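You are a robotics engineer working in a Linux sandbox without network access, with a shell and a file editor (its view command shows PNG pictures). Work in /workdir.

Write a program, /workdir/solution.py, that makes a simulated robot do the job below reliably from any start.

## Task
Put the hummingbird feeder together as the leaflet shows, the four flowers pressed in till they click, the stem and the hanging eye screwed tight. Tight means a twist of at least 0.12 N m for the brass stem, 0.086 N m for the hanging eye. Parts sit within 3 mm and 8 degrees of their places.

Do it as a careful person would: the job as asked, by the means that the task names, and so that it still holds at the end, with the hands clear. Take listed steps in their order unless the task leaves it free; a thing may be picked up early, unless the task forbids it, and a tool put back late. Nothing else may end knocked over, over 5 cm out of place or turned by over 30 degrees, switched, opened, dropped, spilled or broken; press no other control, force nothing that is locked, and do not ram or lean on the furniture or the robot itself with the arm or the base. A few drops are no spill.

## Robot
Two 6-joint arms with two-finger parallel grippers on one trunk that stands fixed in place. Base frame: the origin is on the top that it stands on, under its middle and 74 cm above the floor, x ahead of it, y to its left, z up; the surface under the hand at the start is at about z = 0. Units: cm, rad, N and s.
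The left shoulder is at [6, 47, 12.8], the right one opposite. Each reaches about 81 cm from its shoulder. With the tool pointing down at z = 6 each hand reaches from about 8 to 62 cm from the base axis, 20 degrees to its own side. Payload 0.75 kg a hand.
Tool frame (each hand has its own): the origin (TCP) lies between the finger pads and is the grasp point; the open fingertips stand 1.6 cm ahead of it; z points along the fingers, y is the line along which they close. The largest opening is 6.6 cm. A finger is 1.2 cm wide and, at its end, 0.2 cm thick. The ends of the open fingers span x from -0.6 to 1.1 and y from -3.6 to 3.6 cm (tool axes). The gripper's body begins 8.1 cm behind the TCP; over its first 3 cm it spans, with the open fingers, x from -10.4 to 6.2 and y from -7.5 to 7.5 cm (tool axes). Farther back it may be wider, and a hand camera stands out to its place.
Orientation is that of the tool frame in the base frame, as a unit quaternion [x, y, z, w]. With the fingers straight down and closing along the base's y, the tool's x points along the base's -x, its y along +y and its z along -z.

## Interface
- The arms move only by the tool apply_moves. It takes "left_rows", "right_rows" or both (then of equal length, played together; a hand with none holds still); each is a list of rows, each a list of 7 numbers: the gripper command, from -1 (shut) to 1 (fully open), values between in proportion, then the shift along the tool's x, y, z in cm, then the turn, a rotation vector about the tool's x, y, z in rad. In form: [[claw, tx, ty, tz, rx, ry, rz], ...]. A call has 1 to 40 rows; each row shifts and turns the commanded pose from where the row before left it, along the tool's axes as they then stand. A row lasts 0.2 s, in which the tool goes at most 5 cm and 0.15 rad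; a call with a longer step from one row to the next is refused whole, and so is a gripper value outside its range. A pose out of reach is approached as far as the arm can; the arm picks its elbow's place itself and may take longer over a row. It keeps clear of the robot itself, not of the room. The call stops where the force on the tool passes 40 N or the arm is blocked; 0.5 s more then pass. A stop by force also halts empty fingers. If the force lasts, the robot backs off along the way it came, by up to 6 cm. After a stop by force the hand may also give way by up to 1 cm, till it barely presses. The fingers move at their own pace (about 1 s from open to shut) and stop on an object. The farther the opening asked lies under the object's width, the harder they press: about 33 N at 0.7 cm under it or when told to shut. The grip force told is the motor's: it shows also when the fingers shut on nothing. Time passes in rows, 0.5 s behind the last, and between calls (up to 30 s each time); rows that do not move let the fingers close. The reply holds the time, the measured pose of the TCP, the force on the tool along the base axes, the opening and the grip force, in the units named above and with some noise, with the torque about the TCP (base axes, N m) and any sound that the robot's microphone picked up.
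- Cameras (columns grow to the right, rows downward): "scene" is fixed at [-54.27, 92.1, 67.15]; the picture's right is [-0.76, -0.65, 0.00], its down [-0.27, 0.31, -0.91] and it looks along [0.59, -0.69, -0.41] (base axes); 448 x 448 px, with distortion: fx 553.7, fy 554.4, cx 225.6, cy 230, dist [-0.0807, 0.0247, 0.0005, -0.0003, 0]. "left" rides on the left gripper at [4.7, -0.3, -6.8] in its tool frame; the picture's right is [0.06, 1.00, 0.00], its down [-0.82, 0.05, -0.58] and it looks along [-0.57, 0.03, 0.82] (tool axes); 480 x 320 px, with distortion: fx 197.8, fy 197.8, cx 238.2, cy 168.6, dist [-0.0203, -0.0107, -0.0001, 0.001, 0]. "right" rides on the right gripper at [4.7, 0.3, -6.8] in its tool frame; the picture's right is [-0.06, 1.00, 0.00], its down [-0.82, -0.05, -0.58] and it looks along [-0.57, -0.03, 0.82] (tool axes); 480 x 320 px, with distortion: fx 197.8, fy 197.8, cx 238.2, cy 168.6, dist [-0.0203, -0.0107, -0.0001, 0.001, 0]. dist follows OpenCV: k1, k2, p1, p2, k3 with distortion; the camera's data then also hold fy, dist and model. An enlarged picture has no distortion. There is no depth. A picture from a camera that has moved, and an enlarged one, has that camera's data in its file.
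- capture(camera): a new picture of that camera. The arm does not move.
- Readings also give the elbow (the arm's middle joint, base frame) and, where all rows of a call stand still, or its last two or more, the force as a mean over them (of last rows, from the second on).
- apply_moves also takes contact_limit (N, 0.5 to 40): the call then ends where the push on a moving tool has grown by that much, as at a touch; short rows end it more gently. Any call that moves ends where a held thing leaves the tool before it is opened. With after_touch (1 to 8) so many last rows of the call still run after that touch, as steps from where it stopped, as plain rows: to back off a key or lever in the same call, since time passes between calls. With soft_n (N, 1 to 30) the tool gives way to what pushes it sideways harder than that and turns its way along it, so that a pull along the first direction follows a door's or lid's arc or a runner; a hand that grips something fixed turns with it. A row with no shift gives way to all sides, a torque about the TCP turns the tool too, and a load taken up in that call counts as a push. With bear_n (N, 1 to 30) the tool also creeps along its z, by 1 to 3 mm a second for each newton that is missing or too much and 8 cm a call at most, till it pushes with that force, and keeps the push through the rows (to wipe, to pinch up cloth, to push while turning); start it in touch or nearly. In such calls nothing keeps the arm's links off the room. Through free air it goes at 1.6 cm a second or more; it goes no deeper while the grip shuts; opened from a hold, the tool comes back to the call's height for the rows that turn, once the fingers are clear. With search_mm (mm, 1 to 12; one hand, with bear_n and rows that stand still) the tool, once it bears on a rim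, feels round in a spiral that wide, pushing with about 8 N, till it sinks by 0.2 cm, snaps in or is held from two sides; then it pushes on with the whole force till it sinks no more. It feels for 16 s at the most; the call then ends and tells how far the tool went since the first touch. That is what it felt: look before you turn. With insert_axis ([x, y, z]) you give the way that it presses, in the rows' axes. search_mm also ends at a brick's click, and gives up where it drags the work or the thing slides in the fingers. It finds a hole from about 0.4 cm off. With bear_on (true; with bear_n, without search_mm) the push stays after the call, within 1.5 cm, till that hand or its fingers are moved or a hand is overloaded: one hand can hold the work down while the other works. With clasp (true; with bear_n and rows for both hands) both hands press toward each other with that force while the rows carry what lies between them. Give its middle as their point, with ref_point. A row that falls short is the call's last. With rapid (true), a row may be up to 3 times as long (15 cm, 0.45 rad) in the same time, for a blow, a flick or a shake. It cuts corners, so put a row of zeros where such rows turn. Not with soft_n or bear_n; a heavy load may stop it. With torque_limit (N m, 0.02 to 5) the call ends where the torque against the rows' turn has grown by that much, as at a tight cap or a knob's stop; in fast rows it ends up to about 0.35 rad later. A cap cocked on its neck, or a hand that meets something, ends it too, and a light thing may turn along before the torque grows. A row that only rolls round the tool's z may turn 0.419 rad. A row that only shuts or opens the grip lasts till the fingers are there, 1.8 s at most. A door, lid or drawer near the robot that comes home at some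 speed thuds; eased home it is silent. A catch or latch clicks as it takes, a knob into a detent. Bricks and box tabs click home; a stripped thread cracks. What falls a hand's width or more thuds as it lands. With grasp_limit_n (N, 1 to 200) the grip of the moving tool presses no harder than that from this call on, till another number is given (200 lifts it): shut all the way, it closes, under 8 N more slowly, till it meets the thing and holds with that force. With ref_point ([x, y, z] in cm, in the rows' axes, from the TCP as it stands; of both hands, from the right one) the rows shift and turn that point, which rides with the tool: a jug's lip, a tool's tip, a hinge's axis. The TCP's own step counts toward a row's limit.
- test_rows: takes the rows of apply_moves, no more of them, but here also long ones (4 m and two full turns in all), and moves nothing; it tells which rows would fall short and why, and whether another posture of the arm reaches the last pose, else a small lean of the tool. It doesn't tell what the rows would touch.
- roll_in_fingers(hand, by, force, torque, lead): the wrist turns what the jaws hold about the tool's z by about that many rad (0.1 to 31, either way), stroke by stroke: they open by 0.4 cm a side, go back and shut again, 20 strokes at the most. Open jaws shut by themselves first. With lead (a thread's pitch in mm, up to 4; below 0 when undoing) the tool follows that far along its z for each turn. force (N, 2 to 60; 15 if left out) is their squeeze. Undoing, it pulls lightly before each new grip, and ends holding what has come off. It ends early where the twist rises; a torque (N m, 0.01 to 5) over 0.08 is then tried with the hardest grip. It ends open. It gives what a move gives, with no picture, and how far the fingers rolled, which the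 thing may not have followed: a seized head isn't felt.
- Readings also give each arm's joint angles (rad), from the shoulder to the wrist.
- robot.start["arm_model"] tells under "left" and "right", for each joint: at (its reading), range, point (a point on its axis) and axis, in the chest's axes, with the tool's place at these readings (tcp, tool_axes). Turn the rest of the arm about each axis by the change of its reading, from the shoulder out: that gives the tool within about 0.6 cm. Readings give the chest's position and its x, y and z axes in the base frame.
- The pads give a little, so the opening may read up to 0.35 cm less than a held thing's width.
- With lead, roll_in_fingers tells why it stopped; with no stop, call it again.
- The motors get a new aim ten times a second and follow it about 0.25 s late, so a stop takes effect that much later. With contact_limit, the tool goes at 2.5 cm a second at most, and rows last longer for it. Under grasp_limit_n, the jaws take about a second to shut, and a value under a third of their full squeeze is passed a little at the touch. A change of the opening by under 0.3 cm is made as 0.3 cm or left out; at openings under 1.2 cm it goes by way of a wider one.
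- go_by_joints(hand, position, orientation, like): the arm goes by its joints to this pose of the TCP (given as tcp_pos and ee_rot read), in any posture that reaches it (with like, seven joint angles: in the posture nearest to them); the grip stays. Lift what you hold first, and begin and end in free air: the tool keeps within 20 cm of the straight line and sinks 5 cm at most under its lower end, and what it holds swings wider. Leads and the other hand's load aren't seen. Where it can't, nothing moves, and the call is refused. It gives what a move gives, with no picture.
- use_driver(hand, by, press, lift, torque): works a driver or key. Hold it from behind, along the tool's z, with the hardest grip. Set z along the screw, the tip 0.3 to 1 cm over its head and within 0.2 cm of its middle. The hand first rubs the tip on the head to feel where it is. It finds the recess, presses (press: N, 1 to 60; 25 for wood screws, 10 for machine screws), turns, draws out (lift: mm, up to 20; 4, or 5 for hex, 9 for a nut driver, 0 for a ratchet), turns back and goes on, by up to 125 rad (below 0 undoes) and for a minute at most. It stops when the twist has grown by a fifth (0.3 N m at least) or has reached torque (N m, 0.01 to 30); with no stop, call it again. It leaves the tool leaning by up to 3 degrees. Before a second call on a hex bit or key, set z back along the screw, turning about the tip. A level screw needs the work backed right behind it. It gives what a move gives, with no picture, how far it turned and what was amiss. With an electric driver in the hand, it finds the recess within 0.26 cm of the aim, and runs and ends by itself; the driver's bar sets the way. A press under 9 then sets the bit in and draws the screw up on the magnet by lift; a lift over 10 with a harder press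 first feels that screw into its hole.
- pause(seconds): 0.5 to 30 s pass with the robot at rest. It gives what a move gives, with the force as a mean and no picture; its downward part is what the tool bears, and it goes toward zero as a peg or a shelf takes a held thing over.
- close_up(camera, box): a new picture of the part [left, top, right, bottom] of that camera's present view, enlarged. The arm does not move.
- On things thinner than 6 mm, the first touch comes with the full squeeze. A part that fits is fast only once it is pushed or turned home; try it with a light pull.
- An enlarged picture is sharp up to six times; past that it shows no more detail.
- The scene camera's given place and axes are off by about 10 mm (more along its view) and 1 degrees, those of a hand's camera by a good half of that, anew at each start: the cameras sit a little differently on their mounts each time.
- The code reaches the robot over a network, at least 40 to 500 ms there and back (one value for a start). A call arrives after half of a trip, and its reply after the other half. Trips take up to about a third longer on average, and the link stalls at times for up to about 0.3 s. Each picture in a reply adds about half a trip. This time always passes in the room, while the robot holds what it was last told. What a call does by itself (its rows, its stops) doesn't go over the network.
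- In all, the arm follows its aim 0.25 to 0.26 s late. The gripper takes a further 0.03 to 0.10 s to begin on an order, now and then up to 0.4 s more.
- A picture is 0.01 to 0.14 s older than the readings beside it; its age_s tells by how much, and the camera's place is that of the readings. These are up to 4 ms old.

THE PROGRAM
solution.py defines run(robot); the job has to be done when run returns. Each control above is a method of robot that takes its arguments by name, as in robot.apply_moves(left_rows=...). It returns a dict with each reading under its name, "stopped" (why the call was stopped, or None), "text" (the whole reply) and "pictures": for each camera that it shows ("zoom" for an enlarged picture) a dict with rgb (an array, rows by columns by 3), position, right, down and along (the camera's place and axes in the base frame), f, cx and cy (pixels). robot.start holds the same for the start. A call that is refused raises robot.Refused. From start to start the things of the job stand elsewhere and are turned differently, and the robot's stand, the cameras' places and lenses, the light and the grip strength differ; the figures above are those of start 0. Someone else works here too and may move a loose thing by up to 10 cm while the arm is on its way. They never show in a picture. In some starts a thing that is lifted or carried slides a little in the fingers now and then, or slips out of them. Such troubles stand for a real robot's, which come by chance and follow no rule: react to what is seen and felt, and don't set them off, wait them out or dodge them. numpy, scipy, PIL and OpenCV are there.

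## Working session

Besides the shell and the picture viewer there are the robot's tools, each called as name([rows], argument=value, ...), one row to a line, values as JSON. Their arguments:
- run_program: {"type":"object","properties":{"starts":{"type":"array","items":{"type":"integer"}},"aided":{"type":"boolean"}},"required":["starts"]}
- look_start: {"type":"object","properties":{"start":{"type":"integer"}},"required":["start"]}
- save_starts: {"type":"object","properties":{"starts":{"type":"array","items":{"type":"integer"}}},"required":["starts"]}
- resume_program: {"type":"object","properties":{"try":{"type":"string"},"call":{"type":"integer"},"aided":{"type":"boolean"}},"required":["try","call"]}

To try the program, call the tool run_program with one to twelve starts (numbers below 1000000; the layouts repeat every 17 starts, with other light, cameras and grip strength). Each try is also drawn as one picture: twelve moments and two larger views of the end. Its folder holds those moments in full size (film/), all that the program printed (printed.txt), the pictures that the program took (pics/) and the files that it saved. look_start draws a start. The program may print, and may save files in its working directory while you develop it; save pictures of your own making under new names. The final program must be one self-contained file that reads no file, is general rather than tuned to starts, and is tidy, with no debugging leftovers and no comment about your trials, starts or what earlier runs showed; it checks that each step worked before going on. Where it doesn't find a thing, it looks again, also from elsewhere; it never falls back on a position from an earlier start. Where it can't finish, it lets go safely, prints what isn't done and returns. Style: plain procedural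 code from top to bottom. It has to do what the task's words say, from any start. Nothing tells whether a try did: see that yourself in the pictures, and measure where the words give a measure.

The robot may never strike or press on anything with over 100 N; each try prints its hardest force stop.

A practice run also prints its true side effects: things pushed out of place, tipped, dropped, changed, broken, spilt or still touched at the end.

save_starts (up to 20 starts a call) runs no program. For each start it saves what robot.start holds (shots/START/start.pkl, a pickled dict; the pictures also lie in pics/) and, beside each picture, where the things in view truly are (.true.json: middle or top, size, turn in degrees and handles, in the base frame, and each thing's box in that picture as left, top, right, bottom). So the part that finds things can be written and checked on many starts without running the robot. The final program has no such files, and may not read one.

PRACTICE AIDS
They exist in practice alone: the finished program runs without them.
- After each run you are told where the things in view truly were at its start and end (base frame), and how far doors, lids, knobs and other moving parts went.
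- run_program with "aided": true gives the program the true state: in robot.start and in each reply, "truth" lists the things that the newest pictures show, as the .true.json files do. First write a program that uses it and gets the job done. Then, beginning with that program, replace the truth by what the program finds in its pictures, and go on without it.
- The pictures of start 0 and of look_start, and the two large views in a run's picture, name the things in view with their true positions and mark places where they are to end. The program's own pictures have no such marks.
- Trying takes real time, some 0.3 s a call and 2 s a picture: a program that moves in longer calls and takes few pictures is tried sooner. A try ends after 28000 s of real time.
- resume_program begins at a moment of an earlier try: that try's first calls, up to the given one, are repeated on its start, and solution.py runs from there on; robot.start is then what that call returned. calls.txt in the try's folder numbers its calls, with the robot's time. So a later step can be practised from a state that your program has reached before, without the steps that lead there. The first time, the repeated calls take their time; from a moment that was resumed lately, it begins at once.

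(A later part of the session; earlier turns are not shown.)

```bash
cd /workdir && cat src/f_calibration* src/g_finding*
```

```text
# ---------------------------------------------------------------- calibration

# Spread of the six joint offsets, the camera's shift and the camera's turn on its mount.
ERROR_SPREAD = np.array([0.03, 0.012, 0.012, 0.06, 0.025, 0.06] + [0.7] * 3 + [0.011] * 3)
FINGERTIP = np.array([0.79, 3.3, 1.5])
# Landmark kinds: height, how well it is known, and the pixel noise of a sighting.
LANDMARKS = {"cover": (1.35, 0.03, 0.3), "dish": (2.95, 0.1, 0.5), "moat": (1.0, 0.05, 0.4),
             "flower": (1.6, 0.7, 0.6), "socket": (1.6, 0.03, 0.4)}
# Survey poses of the left hand: x, y, z, yaw, lean toward x, lean toward y; mirrored for the right.
SURVEY = [(32, 7, 29, -0.2, -0.3, -0.3), (32, 4, 28, 2.6, 0.3, -0.3), (35, 21, 28, 2.7, 0.3, 0.0),
          (18, 16, 29, 2.5, 0.3, -0.2), (17, 11, 29, 3.0, 0.3, 0.3), (25, 7, 28, 3.0, 0.3, 0.2),
          (27, 7, 27, 0.5, 0.3, 0.1), (11, 7, 26, 0.6, -0.3, -0.3), (15, 16, 30, 0.8, -0.2, -0.3),
          (25, 27, 28, 1.0, -0.3, -0.2), (32, 31, 24, 0.3, -0.2, -0.2)]


def find_fingertips(views):
    """Pixels of the open fingers' outer corners: the fingers are what stays dark in every picture."""
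    light = np.sort([v["rgb"][..., 0] for v in views], axis=0)[-2]
    finger, table = np.percentile(light[110:220], [10, 75])
    dark = cv2.resize(light, None, fx=4, fy=4, interpolation=cv2.INTER_LINEAR) < (finger + table) / 2
    pixels = (np.argwhere(dark)[:, ::-1] + 0.5) / 4 - 0.5
    pixels = pixels[(pixels[:, 1] > 90) & (pixels[:, 1] < 210)]
    tips = []
    for side in (-1, 1):
        own = pixels[side * (pixels[:, 0] - light.shape[1] / 2) > 0]
        ahead = own @ [-0.7 * side, -1]
        tips.append(own[ahead > ahead.max() - 0.3].mean(axis=0))
    return np.array(tips)


def on_wood(view, spot, radius):
    """The share of bare wood on a ring round a spot of the table, as far as it is in sight."""
    points = circle(radius, 0, 40) + spot * [1, 1, 0]
    pixels = project(view, points)
    pixels = pixels[in_sight(view, points, pixels)]
    return np.sum(sample(colours(view)["wood"], pixels) > 0) / (len(pixels) + 4)


def find_big_part(view, kind):
    """Pixel of the middle of the cover, the dish or the moat, if this picture shows it well."""
    model, mask = single(kind), (colours(view)[COLOUR[kind]] > 0) & ~finger_mask(view)
    _, _, stats, middles = cv2.connectedComponentsWithStats(cv2.morphologyEx(np.uint8(mask), cv2.MORPH_OPEN, np.ones((3, 3))))
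    fits = []
    for area, middle in zip(stats[1:, 4], middles[1:]):
        spot = at_height(view, middle, 1.0) - UP
        size = area * (np.linalg.norm(spot - camera(view)[0]) / view["lens"][0, 0]) ** 2 / (np.pi * RADIUS[kind] ** 2)
        if 0.15 < size < 1.6 and on_wood(view, spot, RADIUS[kind] + 2) > 0.5:
            pose, found = locate(model, spun((spot, np.eye(3)), kind, 0.15), [view], 0.5 * RADIUS[kind], 1.5, [0.05, 0.05, 0.1])
            fits.append((found * len(outline(model, pose, view)[0]) / len(outline(model, pose, view, True)[0]), pose))
    found, pose = max(fits, key=lambda each: each[0], default=(0, None))
    return [(kind, project(view, middle_of(model, pose)))] if found > 0.35 else []


def find_landmarks(view):
    """(kind, pixel) of the things in a picture that mark fixed points."""
    light = np.log(view["rgb"][..., 0] + 8)
    shade = cv2.medianBlur((light * 40).astype(np.uint8), 21) / np.float32(40) - light
    found = [("flower", b["pixel"]) for b in blobs(view, colours(view)["yellow"] - 0.08, 1.6)
             if 4.0 < b["area"] < 9.0 and b["fill"] > 0.85 and b["on wood"] > 0.6]
    found += [("socket", b["pixel"]) for b in blobs(view, shade - 0.3, 1.6)
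              if 0.4 < b["area"] < 1.6 and b["fill"] > 0.92 and b["on wood"] > 0.8]
    return found + [each for kind in ("cover", "dish", "moat") for each in find_big_part(view, kind)]


def group_sightings(views, gates):
    """Group the landmarks of all pictures by where they fall on the table."""
    groups = []
    for kind, gate in gates.items():
        seen = [(i, pixel) for i, view in enumerate(views) for k, pixel in view["landmarks"] if k == kind]
        spots = np.reshape([at_height(views[i], pixel, LANDMARKS[kind][0]) for i, pixel in seen], (-1, 3))
        left = np.ones(len(seen), bool)
        while left.any():
            near = (np.linalg.norm(spots[:, None] - spots, axis=2) < gate) & left & left[:, None]
            members = np.flatnonzero(near[near.sum(axis=1).argmax()])
            left[members] = False
            if len({seen[m][0] for m in members}) > 2:
                groups.append({"kind": kind, "point": np.median(spots[members], axis=0),
                               "seen": [seen[m] for m in members]})
    return groups


def adjust(views, groups):
    """Fit both arms' errors and the landmarks' places to the sightings and the fingertips."""
    q, lens = (np.array([v[key] for v in views]) for key in ("q", "lens"))
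    pos, rot = (np.array([v["read"][k] for v in views]) for k in (0, 1))
    own = {hand: np.array([v["hand"] == hand for v in views]) for hand in HANDS}
    which = np.array([i for g in groups for i, _ in g["seen"]], int)
    what = np.array([n for n, g in enumerate(groups) for _ in g["seen"]], int)
    pixels = np.reshape([pixel for g in groups for _, pixel in g["seen"]], (-1, 2))
    height, slack, noise = np.reshape([LANDMARKS[g["kind"]] for g in groups], (-1, 3)).T

    def misfit(x):
        cam_pos, cam_rot, points, parts = pos.copy(), rot.copy(), x[24:].reshape(-1, 3), []
        for hand, errors in zip(HANDS, x[:24].reshape(2, 12) * ERROR_SPREAD):
            mine = own[hand]
            cam_pos[mine], cam_rot[mine] = true_cameras(hand, q[mine], pos[mine], rot[mine], errors)
            tcp, tool, _ = forward(hand, q[mine] + errors[:6])
            tips = tcp[:, None] + FINGERTIP * [[1, -1, 1], [1, 1, 1]] @ np.swapaxes(tool, 1, 2)
            image = (tips - cam_pos[mine, None]) @ cam_rot[mine] @ np.swapaxes(lens[mine], 1, 2)
            parts.append((np.mean(image[..., :2] / image[..., 2:], axis=0) - state["tips"][hand]).ravel() / 0.4)
        image = ((points[what] - cam_pos[which])[:, None] @ cam_rot[which] @ np.swapaxes(lens[which], 1, 2))[:, 0]
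        off = (image[:, :2] / image[:, 2:] - pixels) / noise[what, None]
        off /= (1 + (off ** 2).sum(axis=1, keepdims=True) / 4) ** 0.3
        return np.concatenate([off.ravel(), *parts, x[:24], (points[:, 2] - height) / slack])

    start = np.concatenate([state["errors"][hand] / ERROR_SPREAD for hand in HANDS] + [g["point"] for g in groups])
    x = least_squares(misfit, start, method="lm", max_nfev=40 * len(start)).x
    state["errors"] = dict(zip(HANDS, x[:24].reshape(2, 12) * ERROR_SPREAD))
    for group, point in zip(groups, x[24:].reshape(-1, 3)):
        group["point"] = point
    for view in views:
        view.pop("fingers", None)
        view.pop("camera", None)


def survey_pose(hand, x, y, z, yaw, lean_x, lean_y):
    side = SIDE[hand]
    return np.array([x, side * y, z], float), pointing_down(side * yaw, (lean_x, side * lean_y))


def calibrate(views):
    """Find both arms' joint offsets and camera mounts from the survey's pictures."""
    for hand in HANDS:
        own = [v for v in views if v["hand"] == hand]
        learn_wood(hand, own)
        state["tips"][hand] = find_fingertips(own)
    adjust(views, [])
    for view in views:
        view["landmarks"] = find_landmarks(view)
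    single_parts = dict.fromkeys(("cover", "dish", "moat"), 8.0)
    for gates in (single_parts, single_parts | {"flower": 2.2}, dict.fromkeys(LANDMARKS, 1.6), dict.fromkeys(LANDMARKS, 1.2)):
        groups = group_sightings(views, gates)
        adjust(views, groups)
    return groups


# ---------------------------------------------------------------- finding things

PLAN_CELL = 0.25
PLAN = np.stack(np.meshgrid(np.arange(-20, 66, PLAN_CELL), np.arange(-62, 62, PLAN_CELL), indexing="ij"), axis=-1)
BLOCK = np.array([5.0, 10.5, 1.6])  # half width, half length, height
SOCKETS = np.array([[-2.6, y] for y in (-7.5, -2.5, 2.5, 7.5)])
# How far each part's axis may be tipped when it lies at rest.
REST_TILTS = {"dish": [0], "cover": [0], "flower": [0, np.pi, 0.92, 1.5], "stem": [0, 1.66], "moat": [0, np.pi, 1.47],
              "eye": [0, 1.81, 1.5]}
LIKELY, CERTAIN = 0.8, 1.2  # scores of recognise
NEEDED = {"cover": 1, "dish": 1, "moat": 1, "stem": 1, "flower": 4, "eye": 1}


def plan_cells(points):
    cells = np.round((points[..., :2] - PLAN[0, 0]) / PLAN_CELL).astype(int)
    return tuple(np.moveaxis(np.clip(cells, 0, np.subtract(PLAN.shape[:2], 1)), -1, 0))


def blurred(image, width):
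    return cv2.GaussianBlur(np.float32(image), (0, 0), width / PLAN_CELL)


def plan_view(views):
    """The tints of the table from straight above, as the median of the views; those of wood where none sees it."""
    points = np.dstack([PLAN, np.full(PLAN.shape[:2], 1.2)]).reshape(-1, 3)
    layers = []
    for view in views:
        pixels = project(view, points)
        seen = in_sight(view, points, pixels) & (unit(points - camera(view)[0])[:, 2] < -0.45)
        layer = cv2.remap(np.float32(np.dstack(against_wood(view))), np.float32(pixels.reshape(PLAN.shape)), None, cv2.INTER_LINEAR)
        layers.append(np.where(seen.reshape(*PLAN.shape[:2], 1), layer, np.inf))
    count = np.isfinite(layers).sum(axis=0)
    middle = np.take_along_axis(np.sort(layers, axis=0), np.array([np.maximum(count - 1, 0) // 2, count // 2]), axis=0)
    return np.moveaxis(np.where(count > 0, middle.mean(axis=0), 0), -1, 0), count[..., 0]


def shade(plan):
    """How much darker than their surroundings the spots of the plan are."""
    return cv2.medianBlur(np.uint8(np.clip(plan[2] * 50 + 180, 0, 255)), 25) / 50 - 3.6 - plan[2]


def filled_hull(mask):
    """The convex hull of a mask's largest patch."""
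    borders = cv2.findContours(np.uint8(mask), cv2.RETR_EXTERNAL, cv2.CHAIN_APPROX_SIMPLE)[0]
    hull = np.zeros(mask.shape, np.uint8)
    if borders:
        cv2.fillConvexPoly(hull, cv2.convexHull(max(borders, key=cv2.contourArea)), 1)
    return hull > 0


def grown(mask, by):
    return distance_transform_edt(~mask, sampling=PLAN_CELL) <= by


def find_table(plan, count):
    """The open table top, and the heights of what stands fixed there: walls, the robot's feet and the leaflet."""
    maps = surfaces(*plan)
    bases = np.min([np.linalg.norm(PLAN - spot[:2], axis=2) for spot in state["shoulder"].values()], axis=0)
    feet = np.select([abs(PLAN[..., 1]) > 57, np.linalg.norm(PLAN, axis=2) < 5, bases < 7, bases < 10.5], [90, 45, 18, 2.5])
    top = filled_hull(~grown((maps["wood"] < 0) | (count == 0), 0.5))
    rim = grown(~top | (PLAN[..., 0] > PLAN[-2, 0, 0]), 1.5)
    paper = grown(~grown((maps["pale"] < 0) | (plan[2] < -0.6), 0.3), 0.8) & top & (PLAN[..., 0] > 20)
    patches = cv2.connectedComponents(np.uint8(paper))[1]
    leaflet = filled_hull(np.isin(patches, patches[paper & rim]))
    depth = np.cumsum(grown(leaflet, 0.5), axis=0) * PLAN_CELL
    return ~grown(~top | (feet > 0) | (depth > 0), 0.5), np.maximum(np.minimum(2.1 * depth, 28), feet)


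def find_block(plan):
    """The pose of the drying block, by its row of sockets and its outline."""
    dark = np.minimum(blurred(shade(plan), 0.25) - blurred(abs(shade(plan)), 1.2), 0.3) * state["table"]
    edges = np.minimum(np.hypot(*np.gradient(blurred(plan[2], 0.2))), 0.1)
    rim = np.vstack([np.linspace(-BLOCK[:2], BLOCK[:2] * way, 20) for way in ([1, -1], [-1, 1])])
    spots, best = PLAN[dark > 0.05], (-np.inf, None)
    for rot in about(2, np.arange(0, 2 * np.pi, 0.02)):
        middles = spots - rot[:2, :2] @ SOCKETS[1]
        score = dark[plan_cells(middles[:, None] + SOCKETS @ rot[:2, :2].T)].sum(axis=1)
        score += 5 * edges[plan_cells(middles[:, None] + np.vstack([rim, -rim]) @ rot[:2, :2].T)].mean(axis=1)
        if score.max() > best[0]:
            best = score.max(), (np.append(middles[score.argmax()], 0), rot)
    return best[1]


def on_block(points, margin=0.0):
    pos, rot = state["block"]
    return np.all(abs((points[..., :2] - pos[:2]) @ rot[:2, :2]) < BLOCK[:2] + margin, axis=-1)


def likely_spots(plan, kind):
    """Where on the table the plan has this kind of part's colour, the best first."""
    maps = surfaces(*plan)
    match = np.clip(maps[COLOUR[kind]] / 0.1 + 0.5, 0, 1)
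    if COLOUR[kind] == "brass":
        match = np.maximum(match, np.clip(shade(plan) / 0.4 - 0.4, 0, 1)) * (np.maximum(maps["green"], maps["red"]) < 0)
    match = blurred(match * state["table"], 0.55 * RADIUS[kind])
    size = 2 * int(RADIUS[kind] / PLAN_CELL) + 1
    peaks = (match == cv2.dilate(match, np.ones((size, size)))) & (match > 0.2)
    return [np.append(spot, 0) for spot in PLAN[peaks][np.argsort(-match[peaks])]]


def resting(kind, spot, rot, floor):
    """The pose of a part turned by rot that lies on a floor with its middle over spot."""
    middle = rot @ UP * LENGTH[kind] / 2
    return np.append(spot[:2] - middle[:2], floor - (skin(kind) @ rot[2]).min()), rot


def floors_at(spot):
    """The heights of what a part near this spot may lie on."""
    return [floor for floor, there in ((0, not on_block(spot, -1.5)), (BLOCK[2], on_block(spot, 1.0))) if there]


def recognise(kind, spot, views, within):
    """Score and pose of the way of lying near a spot that explains the pictures best."""
    found = []
    for floor in floors_at(spot):
        for tilt in REST_TILTS[kind]:
            level = abs(np.sin(tilt)) < 0.1
            rots = about(2, np.arange(0, 0.1 if level else 2 * np.pi, 0.2)) @ about(0, tilt)
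            poses = [resting(kind, spot, rot, floor) for rot in rots]
            if level or kind == "flower":
                poses = [each for pose in poses for each in spun(pose, kind, 0.2 if level else 0.42)]
            give = (0.25, [0.03, 0.03, 0.2]) if level else (0.6, 0.2)
            pose, share = locate(single(kind), poses, views, within, [1, 1, give[0]], give[1])
            found.append((share + np.mean([search(single(kind), [pose], view, 0)[0][0] for view in views]), pose))
            if found[-1][0] > CERTAIN and level:
                return found[-1]
    return max(found, key=lambda each: each[0])


def best_views(views, spot, radius, count):
    """The views that show a spot whole and from nearest by."""
    points = circle(radius, 1.5, 12) + spot
    worth = [in_sight(view, points, project(view, points)).mean() ** 4 / np.linalg.norm(spot - camera(view)[0]) for view in views]
    return [views[i] for i in np.argsort(worth)[::-1][:count]]


def centre(part):
    return middle_of(single(part["kind"]), part["pose"])


def part_points(part):
    return placed(skin(part["kind"]), compose(tool_pose(part["hand"]), part["held"]) if "held" in part else part["pose"])


def surroundings(part, margin):
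    return np.vstack([part_points(part)[::5] + way for way in circle(margin, 0, 6)])


def grounded(kind, pose):
    """A pose as it was seen, set down on what the part lies on."""
    lowest = placed(skin(kind), pose)[:, 2].min()
    return shifted(pose, UP * min((floor - lowest for floor in floors_at(middle_of(single(kind), pose))), key=abs))


def unclaimed(spot, parts):
    """Whether none of these parts stands on a spot."""
    return all(np.linalg.norm((centre(part) - spot)[:2]) > min(RADIUS[part["kind"]], 3) + 0.6 for part in parts)


def spot_parts(kind, views, plan, others):
    """The parts of a kind that the views show, apart from the others, the surest first."""
    found = []
    for spot in [spot for spot in likely_spots(plan, kind) if unclaimed(spot, others)][:7]:
        score, pose = recognise(kind, spot, best_views(views, spot, RADIUS[kind] + 1, 4), 1.5 + 0.1 * RADIUS[kind])
        found.append({"kind": kind, "pose": grounded(kind, pose), "score": score})
        if sum(part["score"] > 1.0 for part in found) >= NEEDED[kind]:
            break
    found.sort(key=lambda part: -part["score"])
    return [part for i, part in enumerate(found) if part["score"] > LIKELY - 0.2 and unclaimed(centre(part), found[:i])]


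def take_stock(views):
    """Note the table, the block and all parts."""
    plan, count = plan_view(views)
    state["table"], state["fixtures"] = find_table(plan, count)
    state["block"], state["parts"] = find_block(plan), []
    for kind, needed in NEEDED.items():
        state["parts"] += spot_parts(kind, views, plan, state["parts"])[:needed]
```

```bash
cd /workdir && cat src/h_room* src/i_handling*
```

```text
# ---------------------------------------------------------------- room to move

GAP_STEPS = np.array([0, 0.25, 0.5, 0.75, 1.0, 1.5, 2.0, 3.0, 4.0])
PEGS = np.array([[2.8, -4, 2.6], [2.8, 4, 2.6]])
# The gripper's rail, body, bracket and camera: opposite corners in the tool frame.
HAND_BOXES = [((-2.2, -7.5, -10), (2.2, 7.5, -7.6)), ((-4.2, -2.8, -22), (2.2, 2.8, -8)),
              ((-11.3, -2.5, -13.5), (-4, 2.5, -9)), ((2, -1, -9.4), (6.3, 1, -7.3))]
ELBOW_ROOM = 50.5  # how far to the side an elbow may go


def arm_points(hand, q, width, load=None):
    """Points of the hand, its load and the forearm's underside at joint readings q, and the gap each needs."""
    boxes = [np.stack(np.meshgrid(*[np.linspace(a, b, int((b - a) / 1.8) + 2) for a, b in zip(*box)]), axis=-1) for box in HAND_BOXES]
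    points = np.vstack([*finger_points(width), *[box.reshape(-1, 3) for box in boxes]])
    if load:
        points = np.vstack([points, placed(skin(load["kind"])[::11], load["held"])])
    pos, rot, elbow = forward(hand, np.nan_to_num(q) + state["errors"][hand][:6])
    wrist = pos - WRIST_TO_TCP * rot[..., 2]
    forearm = np.linspace(wrist, elbow, 15, axis=-2) - 3 * UP
    need = np.concatenate([np.interp(points[:, 2], [-7, 1.55], [1.3, 0.3]), np.full(15, 2.5)])
    return np.concatenate([points @ np.swapaxes(rot, -1, -2) + pos[..., None, :], forearm], axis=-2), need


def height_map(skip=None):
    """How high the fixtures, the block's pegs and all parts but one stand on the table."""
    heights = state["fixtures"].copy()
    clouds = [part_points(part) for part in state["parts"] if part is not skip and "held" not in part]
    points = np.vstack(clouds + [placed(circle(0.3, 0) + peg, state["block"]) for peg in PEGS])
    np.maximum.at(heights, plan_cells(points), points[:, 2])
    return np.float32(np.where(heights > 0, heights, -10))


def obstacles(hand=None, skip=None):
    """For each spot of the table the greatest height within each of GAP_STEPS, and, for a hand, the other arm."""
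    heights, sizes = height_map(skip), 2 * np.round(GAP_STEPS[1:] / PLAN_CELL).astype(int) + 1
    relief = np.dstack([cv2.dilate(heights, cv2.getStructuringElement(cv2.MORPH_ELLIPSE, (size, size))) for size in sizes])
    other = OTHER.get(hand)
    return relief, other and KDTree(arm_points(other, joints(other), opening(other), load_of(other))[0])


def gaps(around, points):
    """How far these points are from the obstacles around and from the block."""
    relief, other_arm = around
    gap = np.hypot(np.maximum(points[..., 2:] - relief[plan_cells(points)], 0), GAP_STEPS[:-1]).min(axis=-1)
    gap = np.minimum(gap, np.linalg.norm(np.maximum(abs(placed(points, inverse(state["block"]))) - BLOCK, 0), axis=-1))
    if other_arm:
        gap = np.minimum(gap, other_arm.query(points, distance_upper_bound=4.5)[0] - 0.5)
    return np.maximum(gap, 1e-3)


def strain(hand, q):
    """How near postures come to the joints' ends and to full stretch; infinite where they cannot be had."""
    q = np.nan_to_num(q)
    room = np.maximum(np.minimum(q - JOINT_LOW, JOINT_HIGH - q), 1e-3)
    cost = ((0.12 / room) ** 2).sum(axis=-1) + (0.4 / np.maximum(q[..., 2] - UPPER_ARM_BEND, 1e-3)) ** 2
    return np.where((cost < 12) & (abs(forward(hand, q)[2][..., 1]) < ELBOW_ROOM), cost, np.inf)


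def effort(hand, pos, rot, width, around):
    """The cost of each of these tool poses, by strain and by lack of room; infinite where there is none.
    After a setback the costs are stirred, so that what has failed is not tried in just the same way again."""
    q = joints_for(hand, pos, rot)
    cost = strain(hand, q) + min(state["setbacks"], 2) * np.random.default_rng(state["setbacks"]).random(len(q))
    able = np.isfinite(cost)
    if able.any():
        points, need = arm_points(hand, q[able], width)
        tight = need / gaps(around, points)
        free = (tight.max(axis=1) < 1.4) & (points[..., 2] > 0.6 * need).all(axis=1)
        cost[able] += np.where(free, 2 * tight.max(axis=1) ** 2 + 0.03 * (tight ** 4).sum(axis=1), np.inf)
    return cost


def cheapest(hand, pos, rot, width, extra=0.0, skip=None):
    cost = effort(hand, pos, rot, width, obstacles(hand, skip)) + extra
    if not np.isfinite(cost.min()):
        raise Trouble("the %s hand finds no room" % hand)
    return pos[cost.argmin()], rot[cost.argmin()]


def lifted(hand, pose, by):
    """A pose that much higher, leaning in or out as far as the arm needs to get there with ease."""
    pos, leans = pose[0] + max(by, 0) * UP, np.arange(-10, 11) * 0.08 * (by > 0)
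    rots = turn(np.outer(leans, heading(joints_for(hand, *pose)[0] + np.pi / 2))) @ pose[1]
    return pos, rots[np.argmin(strain(hand, joints_for(hand, pos, rots)) + 10 * abs(leans) + (leans != 0))]


def load_of(hand):
    return next((part for part in state["parts"] if "held" in part and part["hand"] == hand), None)


def travel(hand, goal):
    """Go up, across and down to a pose; with a load, no higher than it takes to clear everything."""
    start, around, ways = tool_pose(hand), obstacles(hand), []
    for detour in (False, True):
        for height in range(3, 34, 3):
            ends = [lifted(hand, pose, height - pose[0][2]) for pose in (start, goal)]
            stops = [joints_for(hand, *pose) for pose in ends]
            if detour:
                stops.insert(1, joints_for(hand, *survey_pose(hand, 28, 20, height, -0.8, 0, 0)))
            if np.isnan(stops).any():
                continue
            route = np.vstack([sweep(hand, a, b) for a, b in zip(stops, stops[1:])])
            points, need = arm_points(hand, route, opening(hand), load_of(hand))
            room = min((np.minimum(gaps(around, points), points[..., 2]) - need).min(), 1.5)
            if abs(forward(hand, route)[2][:, 1]).max() < ELBOW_ROOM + 1:
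                ways.append((room - 0.01 * abs(height - (0 if load_of(hand) else 14)) - 0.3 * detour, ends, route))
    room, ends, route = max(ways, key=lambda way: way[0], default=(-9, None, None))
    if room < -1:
        raise Trouble("the %s arm finds no way" % hand)
    if ends[0][0][2] > start[0][2] + 0.5:
        go(hand, ends[0])
    follow(hand, route)
    if ends[1][0][2] > goal[0][2] + 0.5:
        go(hand, goal)


def park_pose(hand):
    return survey_pose(hand, 33, 38, 25, 0, 0, 0)


def park(hand):
    if np.linalg.norm(tool_pose(hand)[0] - park_pose(hand)[0]) > 5:
        travel(hand, park_pose(hand))


def land(hand, goal, point, clear, limit=11, step=0.6, below=0.0):
    """From clear cm above, bring a point of the tool down on its goal; False if it meets something first."""
    go(hand, raised(hand, goal, clear))
    settle(hand, goal, point)
    return sink(hand, point, placed(point, goal)[2] - below, limit, step)


def ease(hand):
    """Take the push off what the hand rests on."""
    for _ in range(3):
        if push(hand) > 6:
            bear(hand, 2)


def press(hand, force):
    """Build up a downward push of about this many N on what the hand rests on."""
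    for _ in range(9):
        if push(hand) < force - 1.5:
            bear(hand, force)


# ---------------------------------------------------------------- picking up and putting down

# Where a part is gripped along its axis, how deep between the fingers, its width there, the opening to come with
# and that for tight spots, the greatest squeeze, and by how much the fingers may be out of line with its axis.
Grip = namedtuple("Grip", "along depth width wide narrow squeeze skew")
GRIPS = {"dish": Grip(3.6, 1.2, 1.75, 4.4, 3.0, 200, 0.46), "cover": Grip(2.2, 0.8, 3.4, 5.6, 4.6, 200, 0.31),
         "flower": Grip(1.8, 0.5, 2.7, 4.8, 3.8, 200, 0.48), "stem": Grip(6.6, 1.2, 1.3, 4.0, 2.4, 200, 0.08),
         "moat": Grip(1.6, 0.9, 5.33, 6.6, 6.2, 15, 0.31), "eye": Grip(0.9, 0.55, 1.8, 4.0, 2.8, 200, 0.08)}
TILTS = np.array([-0.66, -0.55, -0.45, -0.3, -0.15, 0, 0.15, 0.3, 0.45, 0.6, 0.75, 0.87])
YAWS = np.arange(24) * np.pi / 12
TIP, PAD = np.array([0.3, 0, 1.55]), np.array([0.3, 0, 0])
RIGHTS_ITSELF = 0.36  # a part let go at less than this tilt comes to stand
WORK_REACH = 54.0


def tipped(pose):
    return np.arccos(np.clip(pose[1][2, 2], -1, 1))


def grip_poses(kind, pose, yaw, tilt):
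    """Tool poses that grip a part, with the fingertips clear of what it lies on."""
    rot = tilted(yaw, tilt)
    along = 4.5 if kind == "stem" and tipped(pose) > 0.5 else GRIPS[kind].along
    tip = placed(along * UP, pose) + GRIPS[kind].depth * rot[..., 2]
    tip[..., 2] = np.maximum(tip[..., 2], placed(skin(kind), pose)[:, 2].min() + 0.3 + 0.55 * abs(np.sin(tilt)))
    return tip - rot @ TIP, rot


def best_grip(kind, pose, around, hovering=None):
    """The grip that holds a part ready for its seat, or else one to set it down in a better way."""
    axis = pose[1][:, 2]
    if 0.25 < tipped(pose) < 2.9:
        yaws = bearing(axis) + np.array([0, np.pi])
    else:
        yaws = bearing(pose[1][:, 0]) + np.pi / 8 * np.array([-1, 1, 7, 9]) if kind == "eye" else YAWS
    yaws, tilts = (each.ravel() for each in np.meshgrid(yaws, TILTS))
    skew = wrapped(np.arctan2(heading(yaws) @ axis, axis[2]) + tilts)
    righting = np.clip(skew, TILTS[0], TILTS[-1])
    left = abs(skew - righting)
    gains = left < (1.75 if tipped(pose) > 2.5 else RIGHTS_ITSELF)
    pos, rot = grip_poses(kind, pose, yaws, tilts)
    grips = []
    for hand in HANDS:
        ready = (abs(skew) <= GRIPS[kind].skew) & (reach_of(hand, state["site"]) < WORK_REACH)
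        extra = np.where(ready, 8 * skew ** 2, np.where(gains, 8 + 4 * left, 18) + tilts ** 2)
        extra += 0.3 * np.sin(yaws - bearing(pose[0] - state["shoulder"][hand])) ** 2
        if hand == hovering:
            extra += 0.7 * np.linalg.norm(turn_between(tool_pose(hand)[1], rot), axis=1) - 1.5
        for width, risk in ((GRIPS[kind].wide, 0), (GRIPS[kind].narrow, 2)):
            cost = effort(hand, pos, rot, width, around) + extra + risk
            best = cost.argmin()
            grips.append({"cost": cost[best], "hand": hand, "yaw": yaws[best], "tilt": tilts[best], "opening": width,
                          "ready": ready[best], "putting tilt": np.where(gains, righting, tilts)[best]})
    return min(grips, key=lambda grip: grip["cost"])


def easiest(parts):
    return min(parts, key=lambda part: best_grip(part["kind"], part["pose"], obstacles(skip=part))["cost"])


def identify(hand, part):
    """Look down at a part and note how it lies."""
    views = look(hand, surroundings(part, 1.5))
    score, pose = recognise(part["kind"], centre(part), views[:1], 2.0)
    if score < LIKELY:
        raise Trouble("the %s is not where it was" % part["kind"])
    part["pose"] = grounded(part["kind"], pose)


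def sight_standing(views, part):
    """Where these pictures show a part that is not held and whose pose is nearly known."""
    poses = spun(part["pose"], part["kind"], 0.15) if tipped(part["pose"]) < 0.25 else [part["pose"]]
    pose, share = locate(single(part["kind"]), poses, views[:1], 0.8, [0.5, 0.5, 0.2], [0.03, 0.03, 0.1])
    if share < 0.3:
        raise Trouble("the %s is not where it was" % part["kind"])
    return pose


def gripped(part):
    return abs(opening(part["hand"]) - GRIPS[part["kind"]].width) < 0.6


def sight_held(view, part):
    """Note how a part sits in the fingers, where it may have slid, swung or spun; returns its pose."""
    kind, tool = part["kind"], tool_pose(part["hand"])
    swings = [(TIP - rot @ TIP, rot) for rot in about(1, np.arange(-8, 9) * 0.04)]
    poses = [compose(tool, compose(swing, part["held"])) for swing in swings]
    poses += [compose(tool, shifted(part["held"], slide * UP)) for slide in (-0.5, 0.5, 1.0)]
    poses += spun(compose(tool, part["held"]), kind, 0.15)
    pose, share = locate(single(kind), poses, [view], 0.7, [0.3, 0.15, 0.2], [0.04, 0.06, 0.15], tool[1])
    if share < 0.3 or not gripped(part):
        raise Trouble("the %s does not sit in the fingers as it should" % kind)
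    part["held"] = compose(inverse(tool), pose)
    return pose


def hover(part):
    """Bring a hand above a part, set for the best grip on it as the close view shows it; returns that grip."""
    kind, hand, looked_from = part["kind"], None, None
    for _ in range(6):
        grip = best_grip(kind, part["pose"], obstacles(skip=part), hand)
        if not np.isfinite(grip["cost"]):
            raise Trouble("no hand can get at the %s" % kind)
        goal = grip_poses(kind, part["pose"], grip["yaw"], grip["tilt"])
        if grip["hand"] == hand and np.linalg.norm(placed(-5 * UP, goal) - placed(-5 * UP, looked_from)) < 2 \
                and np.linalg.norm(turn_between(goal[1], looked_from[1])) < 0.4:
            return grip
        hand, looked_from = grip["hand"], goal
        park(OTHER[hand])
        set_claw(hand, GRIPS[kind].wide)
        travel(hand, lifted(hand, goal, part_points(part)[:, 2].max() + 3.5 - placed(TIP, goal)[2]))
        identify(hand, part)
    raise Trouble("the pictures disagree on how the %s lies" % kind)


def take(part):
    """Pick up a part; returns the hand and whether it holds the part ready for its seat."""
    kind, grip = part["kind"], hover(part)
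    hand = grip["hand"]
    go(hand, raised(hand, grip_poses(kind, part["pose"], grip["yaw"], grip["tilt"]), 2.5))
    seen = sight_standing(look(hand, surroundings(part, 0.5)), part)
    goal = grip_poses(kind, seen, grip["yaw"], grip["tilt"])
    if grip["opening"] != GRIPS[kind].wide:
        set_claw(hand, grip["opening"])
    settle(hand, goal, TIP, 0.1)
    if not sink(hand, TIP, placed(TIP, goal)[2], 11, 0.5) and placed(TIP, tool_pose(hand))[2] > placed(TIP, goal)[2] + 0.5:
        raise Trouble("the fingers came down on something beside the %s" % kind)
    ease(hand)
    set_claw(hand, 0, grasp_limit_n=GRIPS[kind].squeeze)
    if abs(opening(hand) - GRIPS[kind].width) > 0.6:
        raise Trouble("the fingers missed the %s" % kind)
    held = compose(inverse(tool_pose(hand)), seen)
    part.update({"hand": hand, "held": shifted(held, [0, -placed(GRIPS[kind].along * UP, held)[1], 0]),
                 "putting tilt": grip["putting tilt"]})
    go(hand, lifted(hand, tool_pose(hand), 4))
    sight_held(look(hand, surroundings(part, 0.5))[0], part)
    return hand, grip["ready"] and abs(skew_of(part)) < GRIPS[kind].skew + 0.1


def skew_of(part):
    """The tilt of the tool at which the held part is upright."""
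    axis = part["held"][1][:, 2]
    return np.arctan2(-axis[0], -axis[2])


def let_go(hand, part):
    """Open the fingers and draw them back from a part that has been set down."""
    ease(hand)
    part["pose"] = compose(tool_pose(hand), part.pop("held"))
    set_claw(hand, GRIPS[part["kind"]].wide)
    withdraw(hand)


def withdraw(hand):
    pos, rot = tool_pose(hand)
    go(hand, lifted(hand, (pos - 4 * abs(rot[2, 0]) * rot[:, 2], rot), 4))


def lying_after(kind, pose):
    """How a part comes to rest when it is let go in this pose."""
    tilts = [tilt for tilt in REST_TILTS[kind] if 0 < tilt < 3]
    tilt = np.pi if tipped(pose) > 2.5 else tilts[0] if tilts and tipped(pose) > RIGHTS_ITSELF else 0
    rot = about(2, bearing(pose[1][:, 2]) + np.pi / 2) @ about(0, tilt) if tilt else about(2, bearing(pose[1][:, 0]))
    return resting(kind, middle_of(single(kind), pose), rot, 0)


def put_down(hand, part, spots):
    """Set the held part down on the best of these spots, turned so that it is easy to take again."""
    kind, (foot, held_rot), around = part["kind"], part["held"], obstacles(hand)
    tilt = skew_of(part) if abs(skew_of(part) - part["putting tilt"]) < 0.35 else part["putting tilt"]
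    options = []
    for rot in tilted(YAWS, np.clip(tilt, TILTS[0], TILTS[-1])):
        pos = spots + resting(kind, np.zeros(3), rot @ held_rot, 0)[0] - rot @ foot
        pos[:, 2] = np.maximum(pos[:, 2], 0.4 - (np.vstack(finger_points(GRIPS[kind].wide)) @ rot[2]).min())
        cost = effort(hand, pos, np.broadcast_to(rot, (len(pos), 3, 3)), GRIPS[kind].wide, around)
        cost += 0.03 * np.linalg.norm(pos - tool_pose(hand)[0], axis=1) + 0.002 * (reach_of(hand, spots) - 38) ** 2
        if reach_of(hand, state["site"]) >= WORK_REACH:
            cost += np.maximum(reach_of(OTHER[hand], spots) - 52, 0)
        options += [(cost[i], (pos[i], rot)) for i in np.argsort(cost)[:4] if np.isfinite(cost[i])]
    if not options:
        raise Trouble("there is no room to set the %s down" % kind)
    if tipped(compose(options[0][1], part["held"])) > RIGHTS_ITSELF:
        options = [(cost + best_grip(kind, lying_after(kind, compose(goal, part["held"])), around)["cost"], goal)
                   for cost, goal in options]
    goal = min(options, key=lambda option: option[0])[1]
    travel(hand, lifted(hand, goal, 4))
    go(hand, raised(hand, goal, 2.0))
    settle(hand, goal, TIP, 0.3)
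    sink(hand, TIP, placed(TIP, goal)[2] - 1.2, 9, 0.3)
    let_go(hand, part)
    part["pose"] = lying_after(kind, part["pose"])


def put_aside(hand, part):
    """Set the held part down on open table, away from where the feeder is built."""
    size = max(RADIUS[part["kind"]], LENGTH[part["kind"]] / 2)
    room = distance_transform_edt((height_map() < 0) & state["table"] & ~on_block(PLAN), sampling=PLAN_CELL)[::10, ::10]
    spots = np.pad(PLAN[::10, ::10], ((0, 0), (0, 0), (0, 1)))
    room = np.minimum(room, np.linalg.norm(spots - state["site"], axis=2) - RADIUS["cover"])
    room[(reach_of(hand, spots) > 56) | (reach_of(hand, spots) < 20)] = 0
    put_down(hand, part, spots[room > max(min(room.max() - 2, size + 4), size + 1)])


def loose(kind):
    return [part for part in state["parts"] if part["kind"] == kind and "seat" not in part]


def fetch(kind):
    """Get a part of this kind into a hand, ready for its seat; it is turned over on the table as often as that takes."""
    if not loose(kind):
        raise Trouble("no %s is to be seen" % kind)
    part = easiest(loose(kind))
    for _ in range(6):
        hand, ready = take(part)
        if ready:
            return hand, part
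        put_aside(hand, part)
    raise Trouble("the %s does not come to lie so that it can be fitted" % kind)
```

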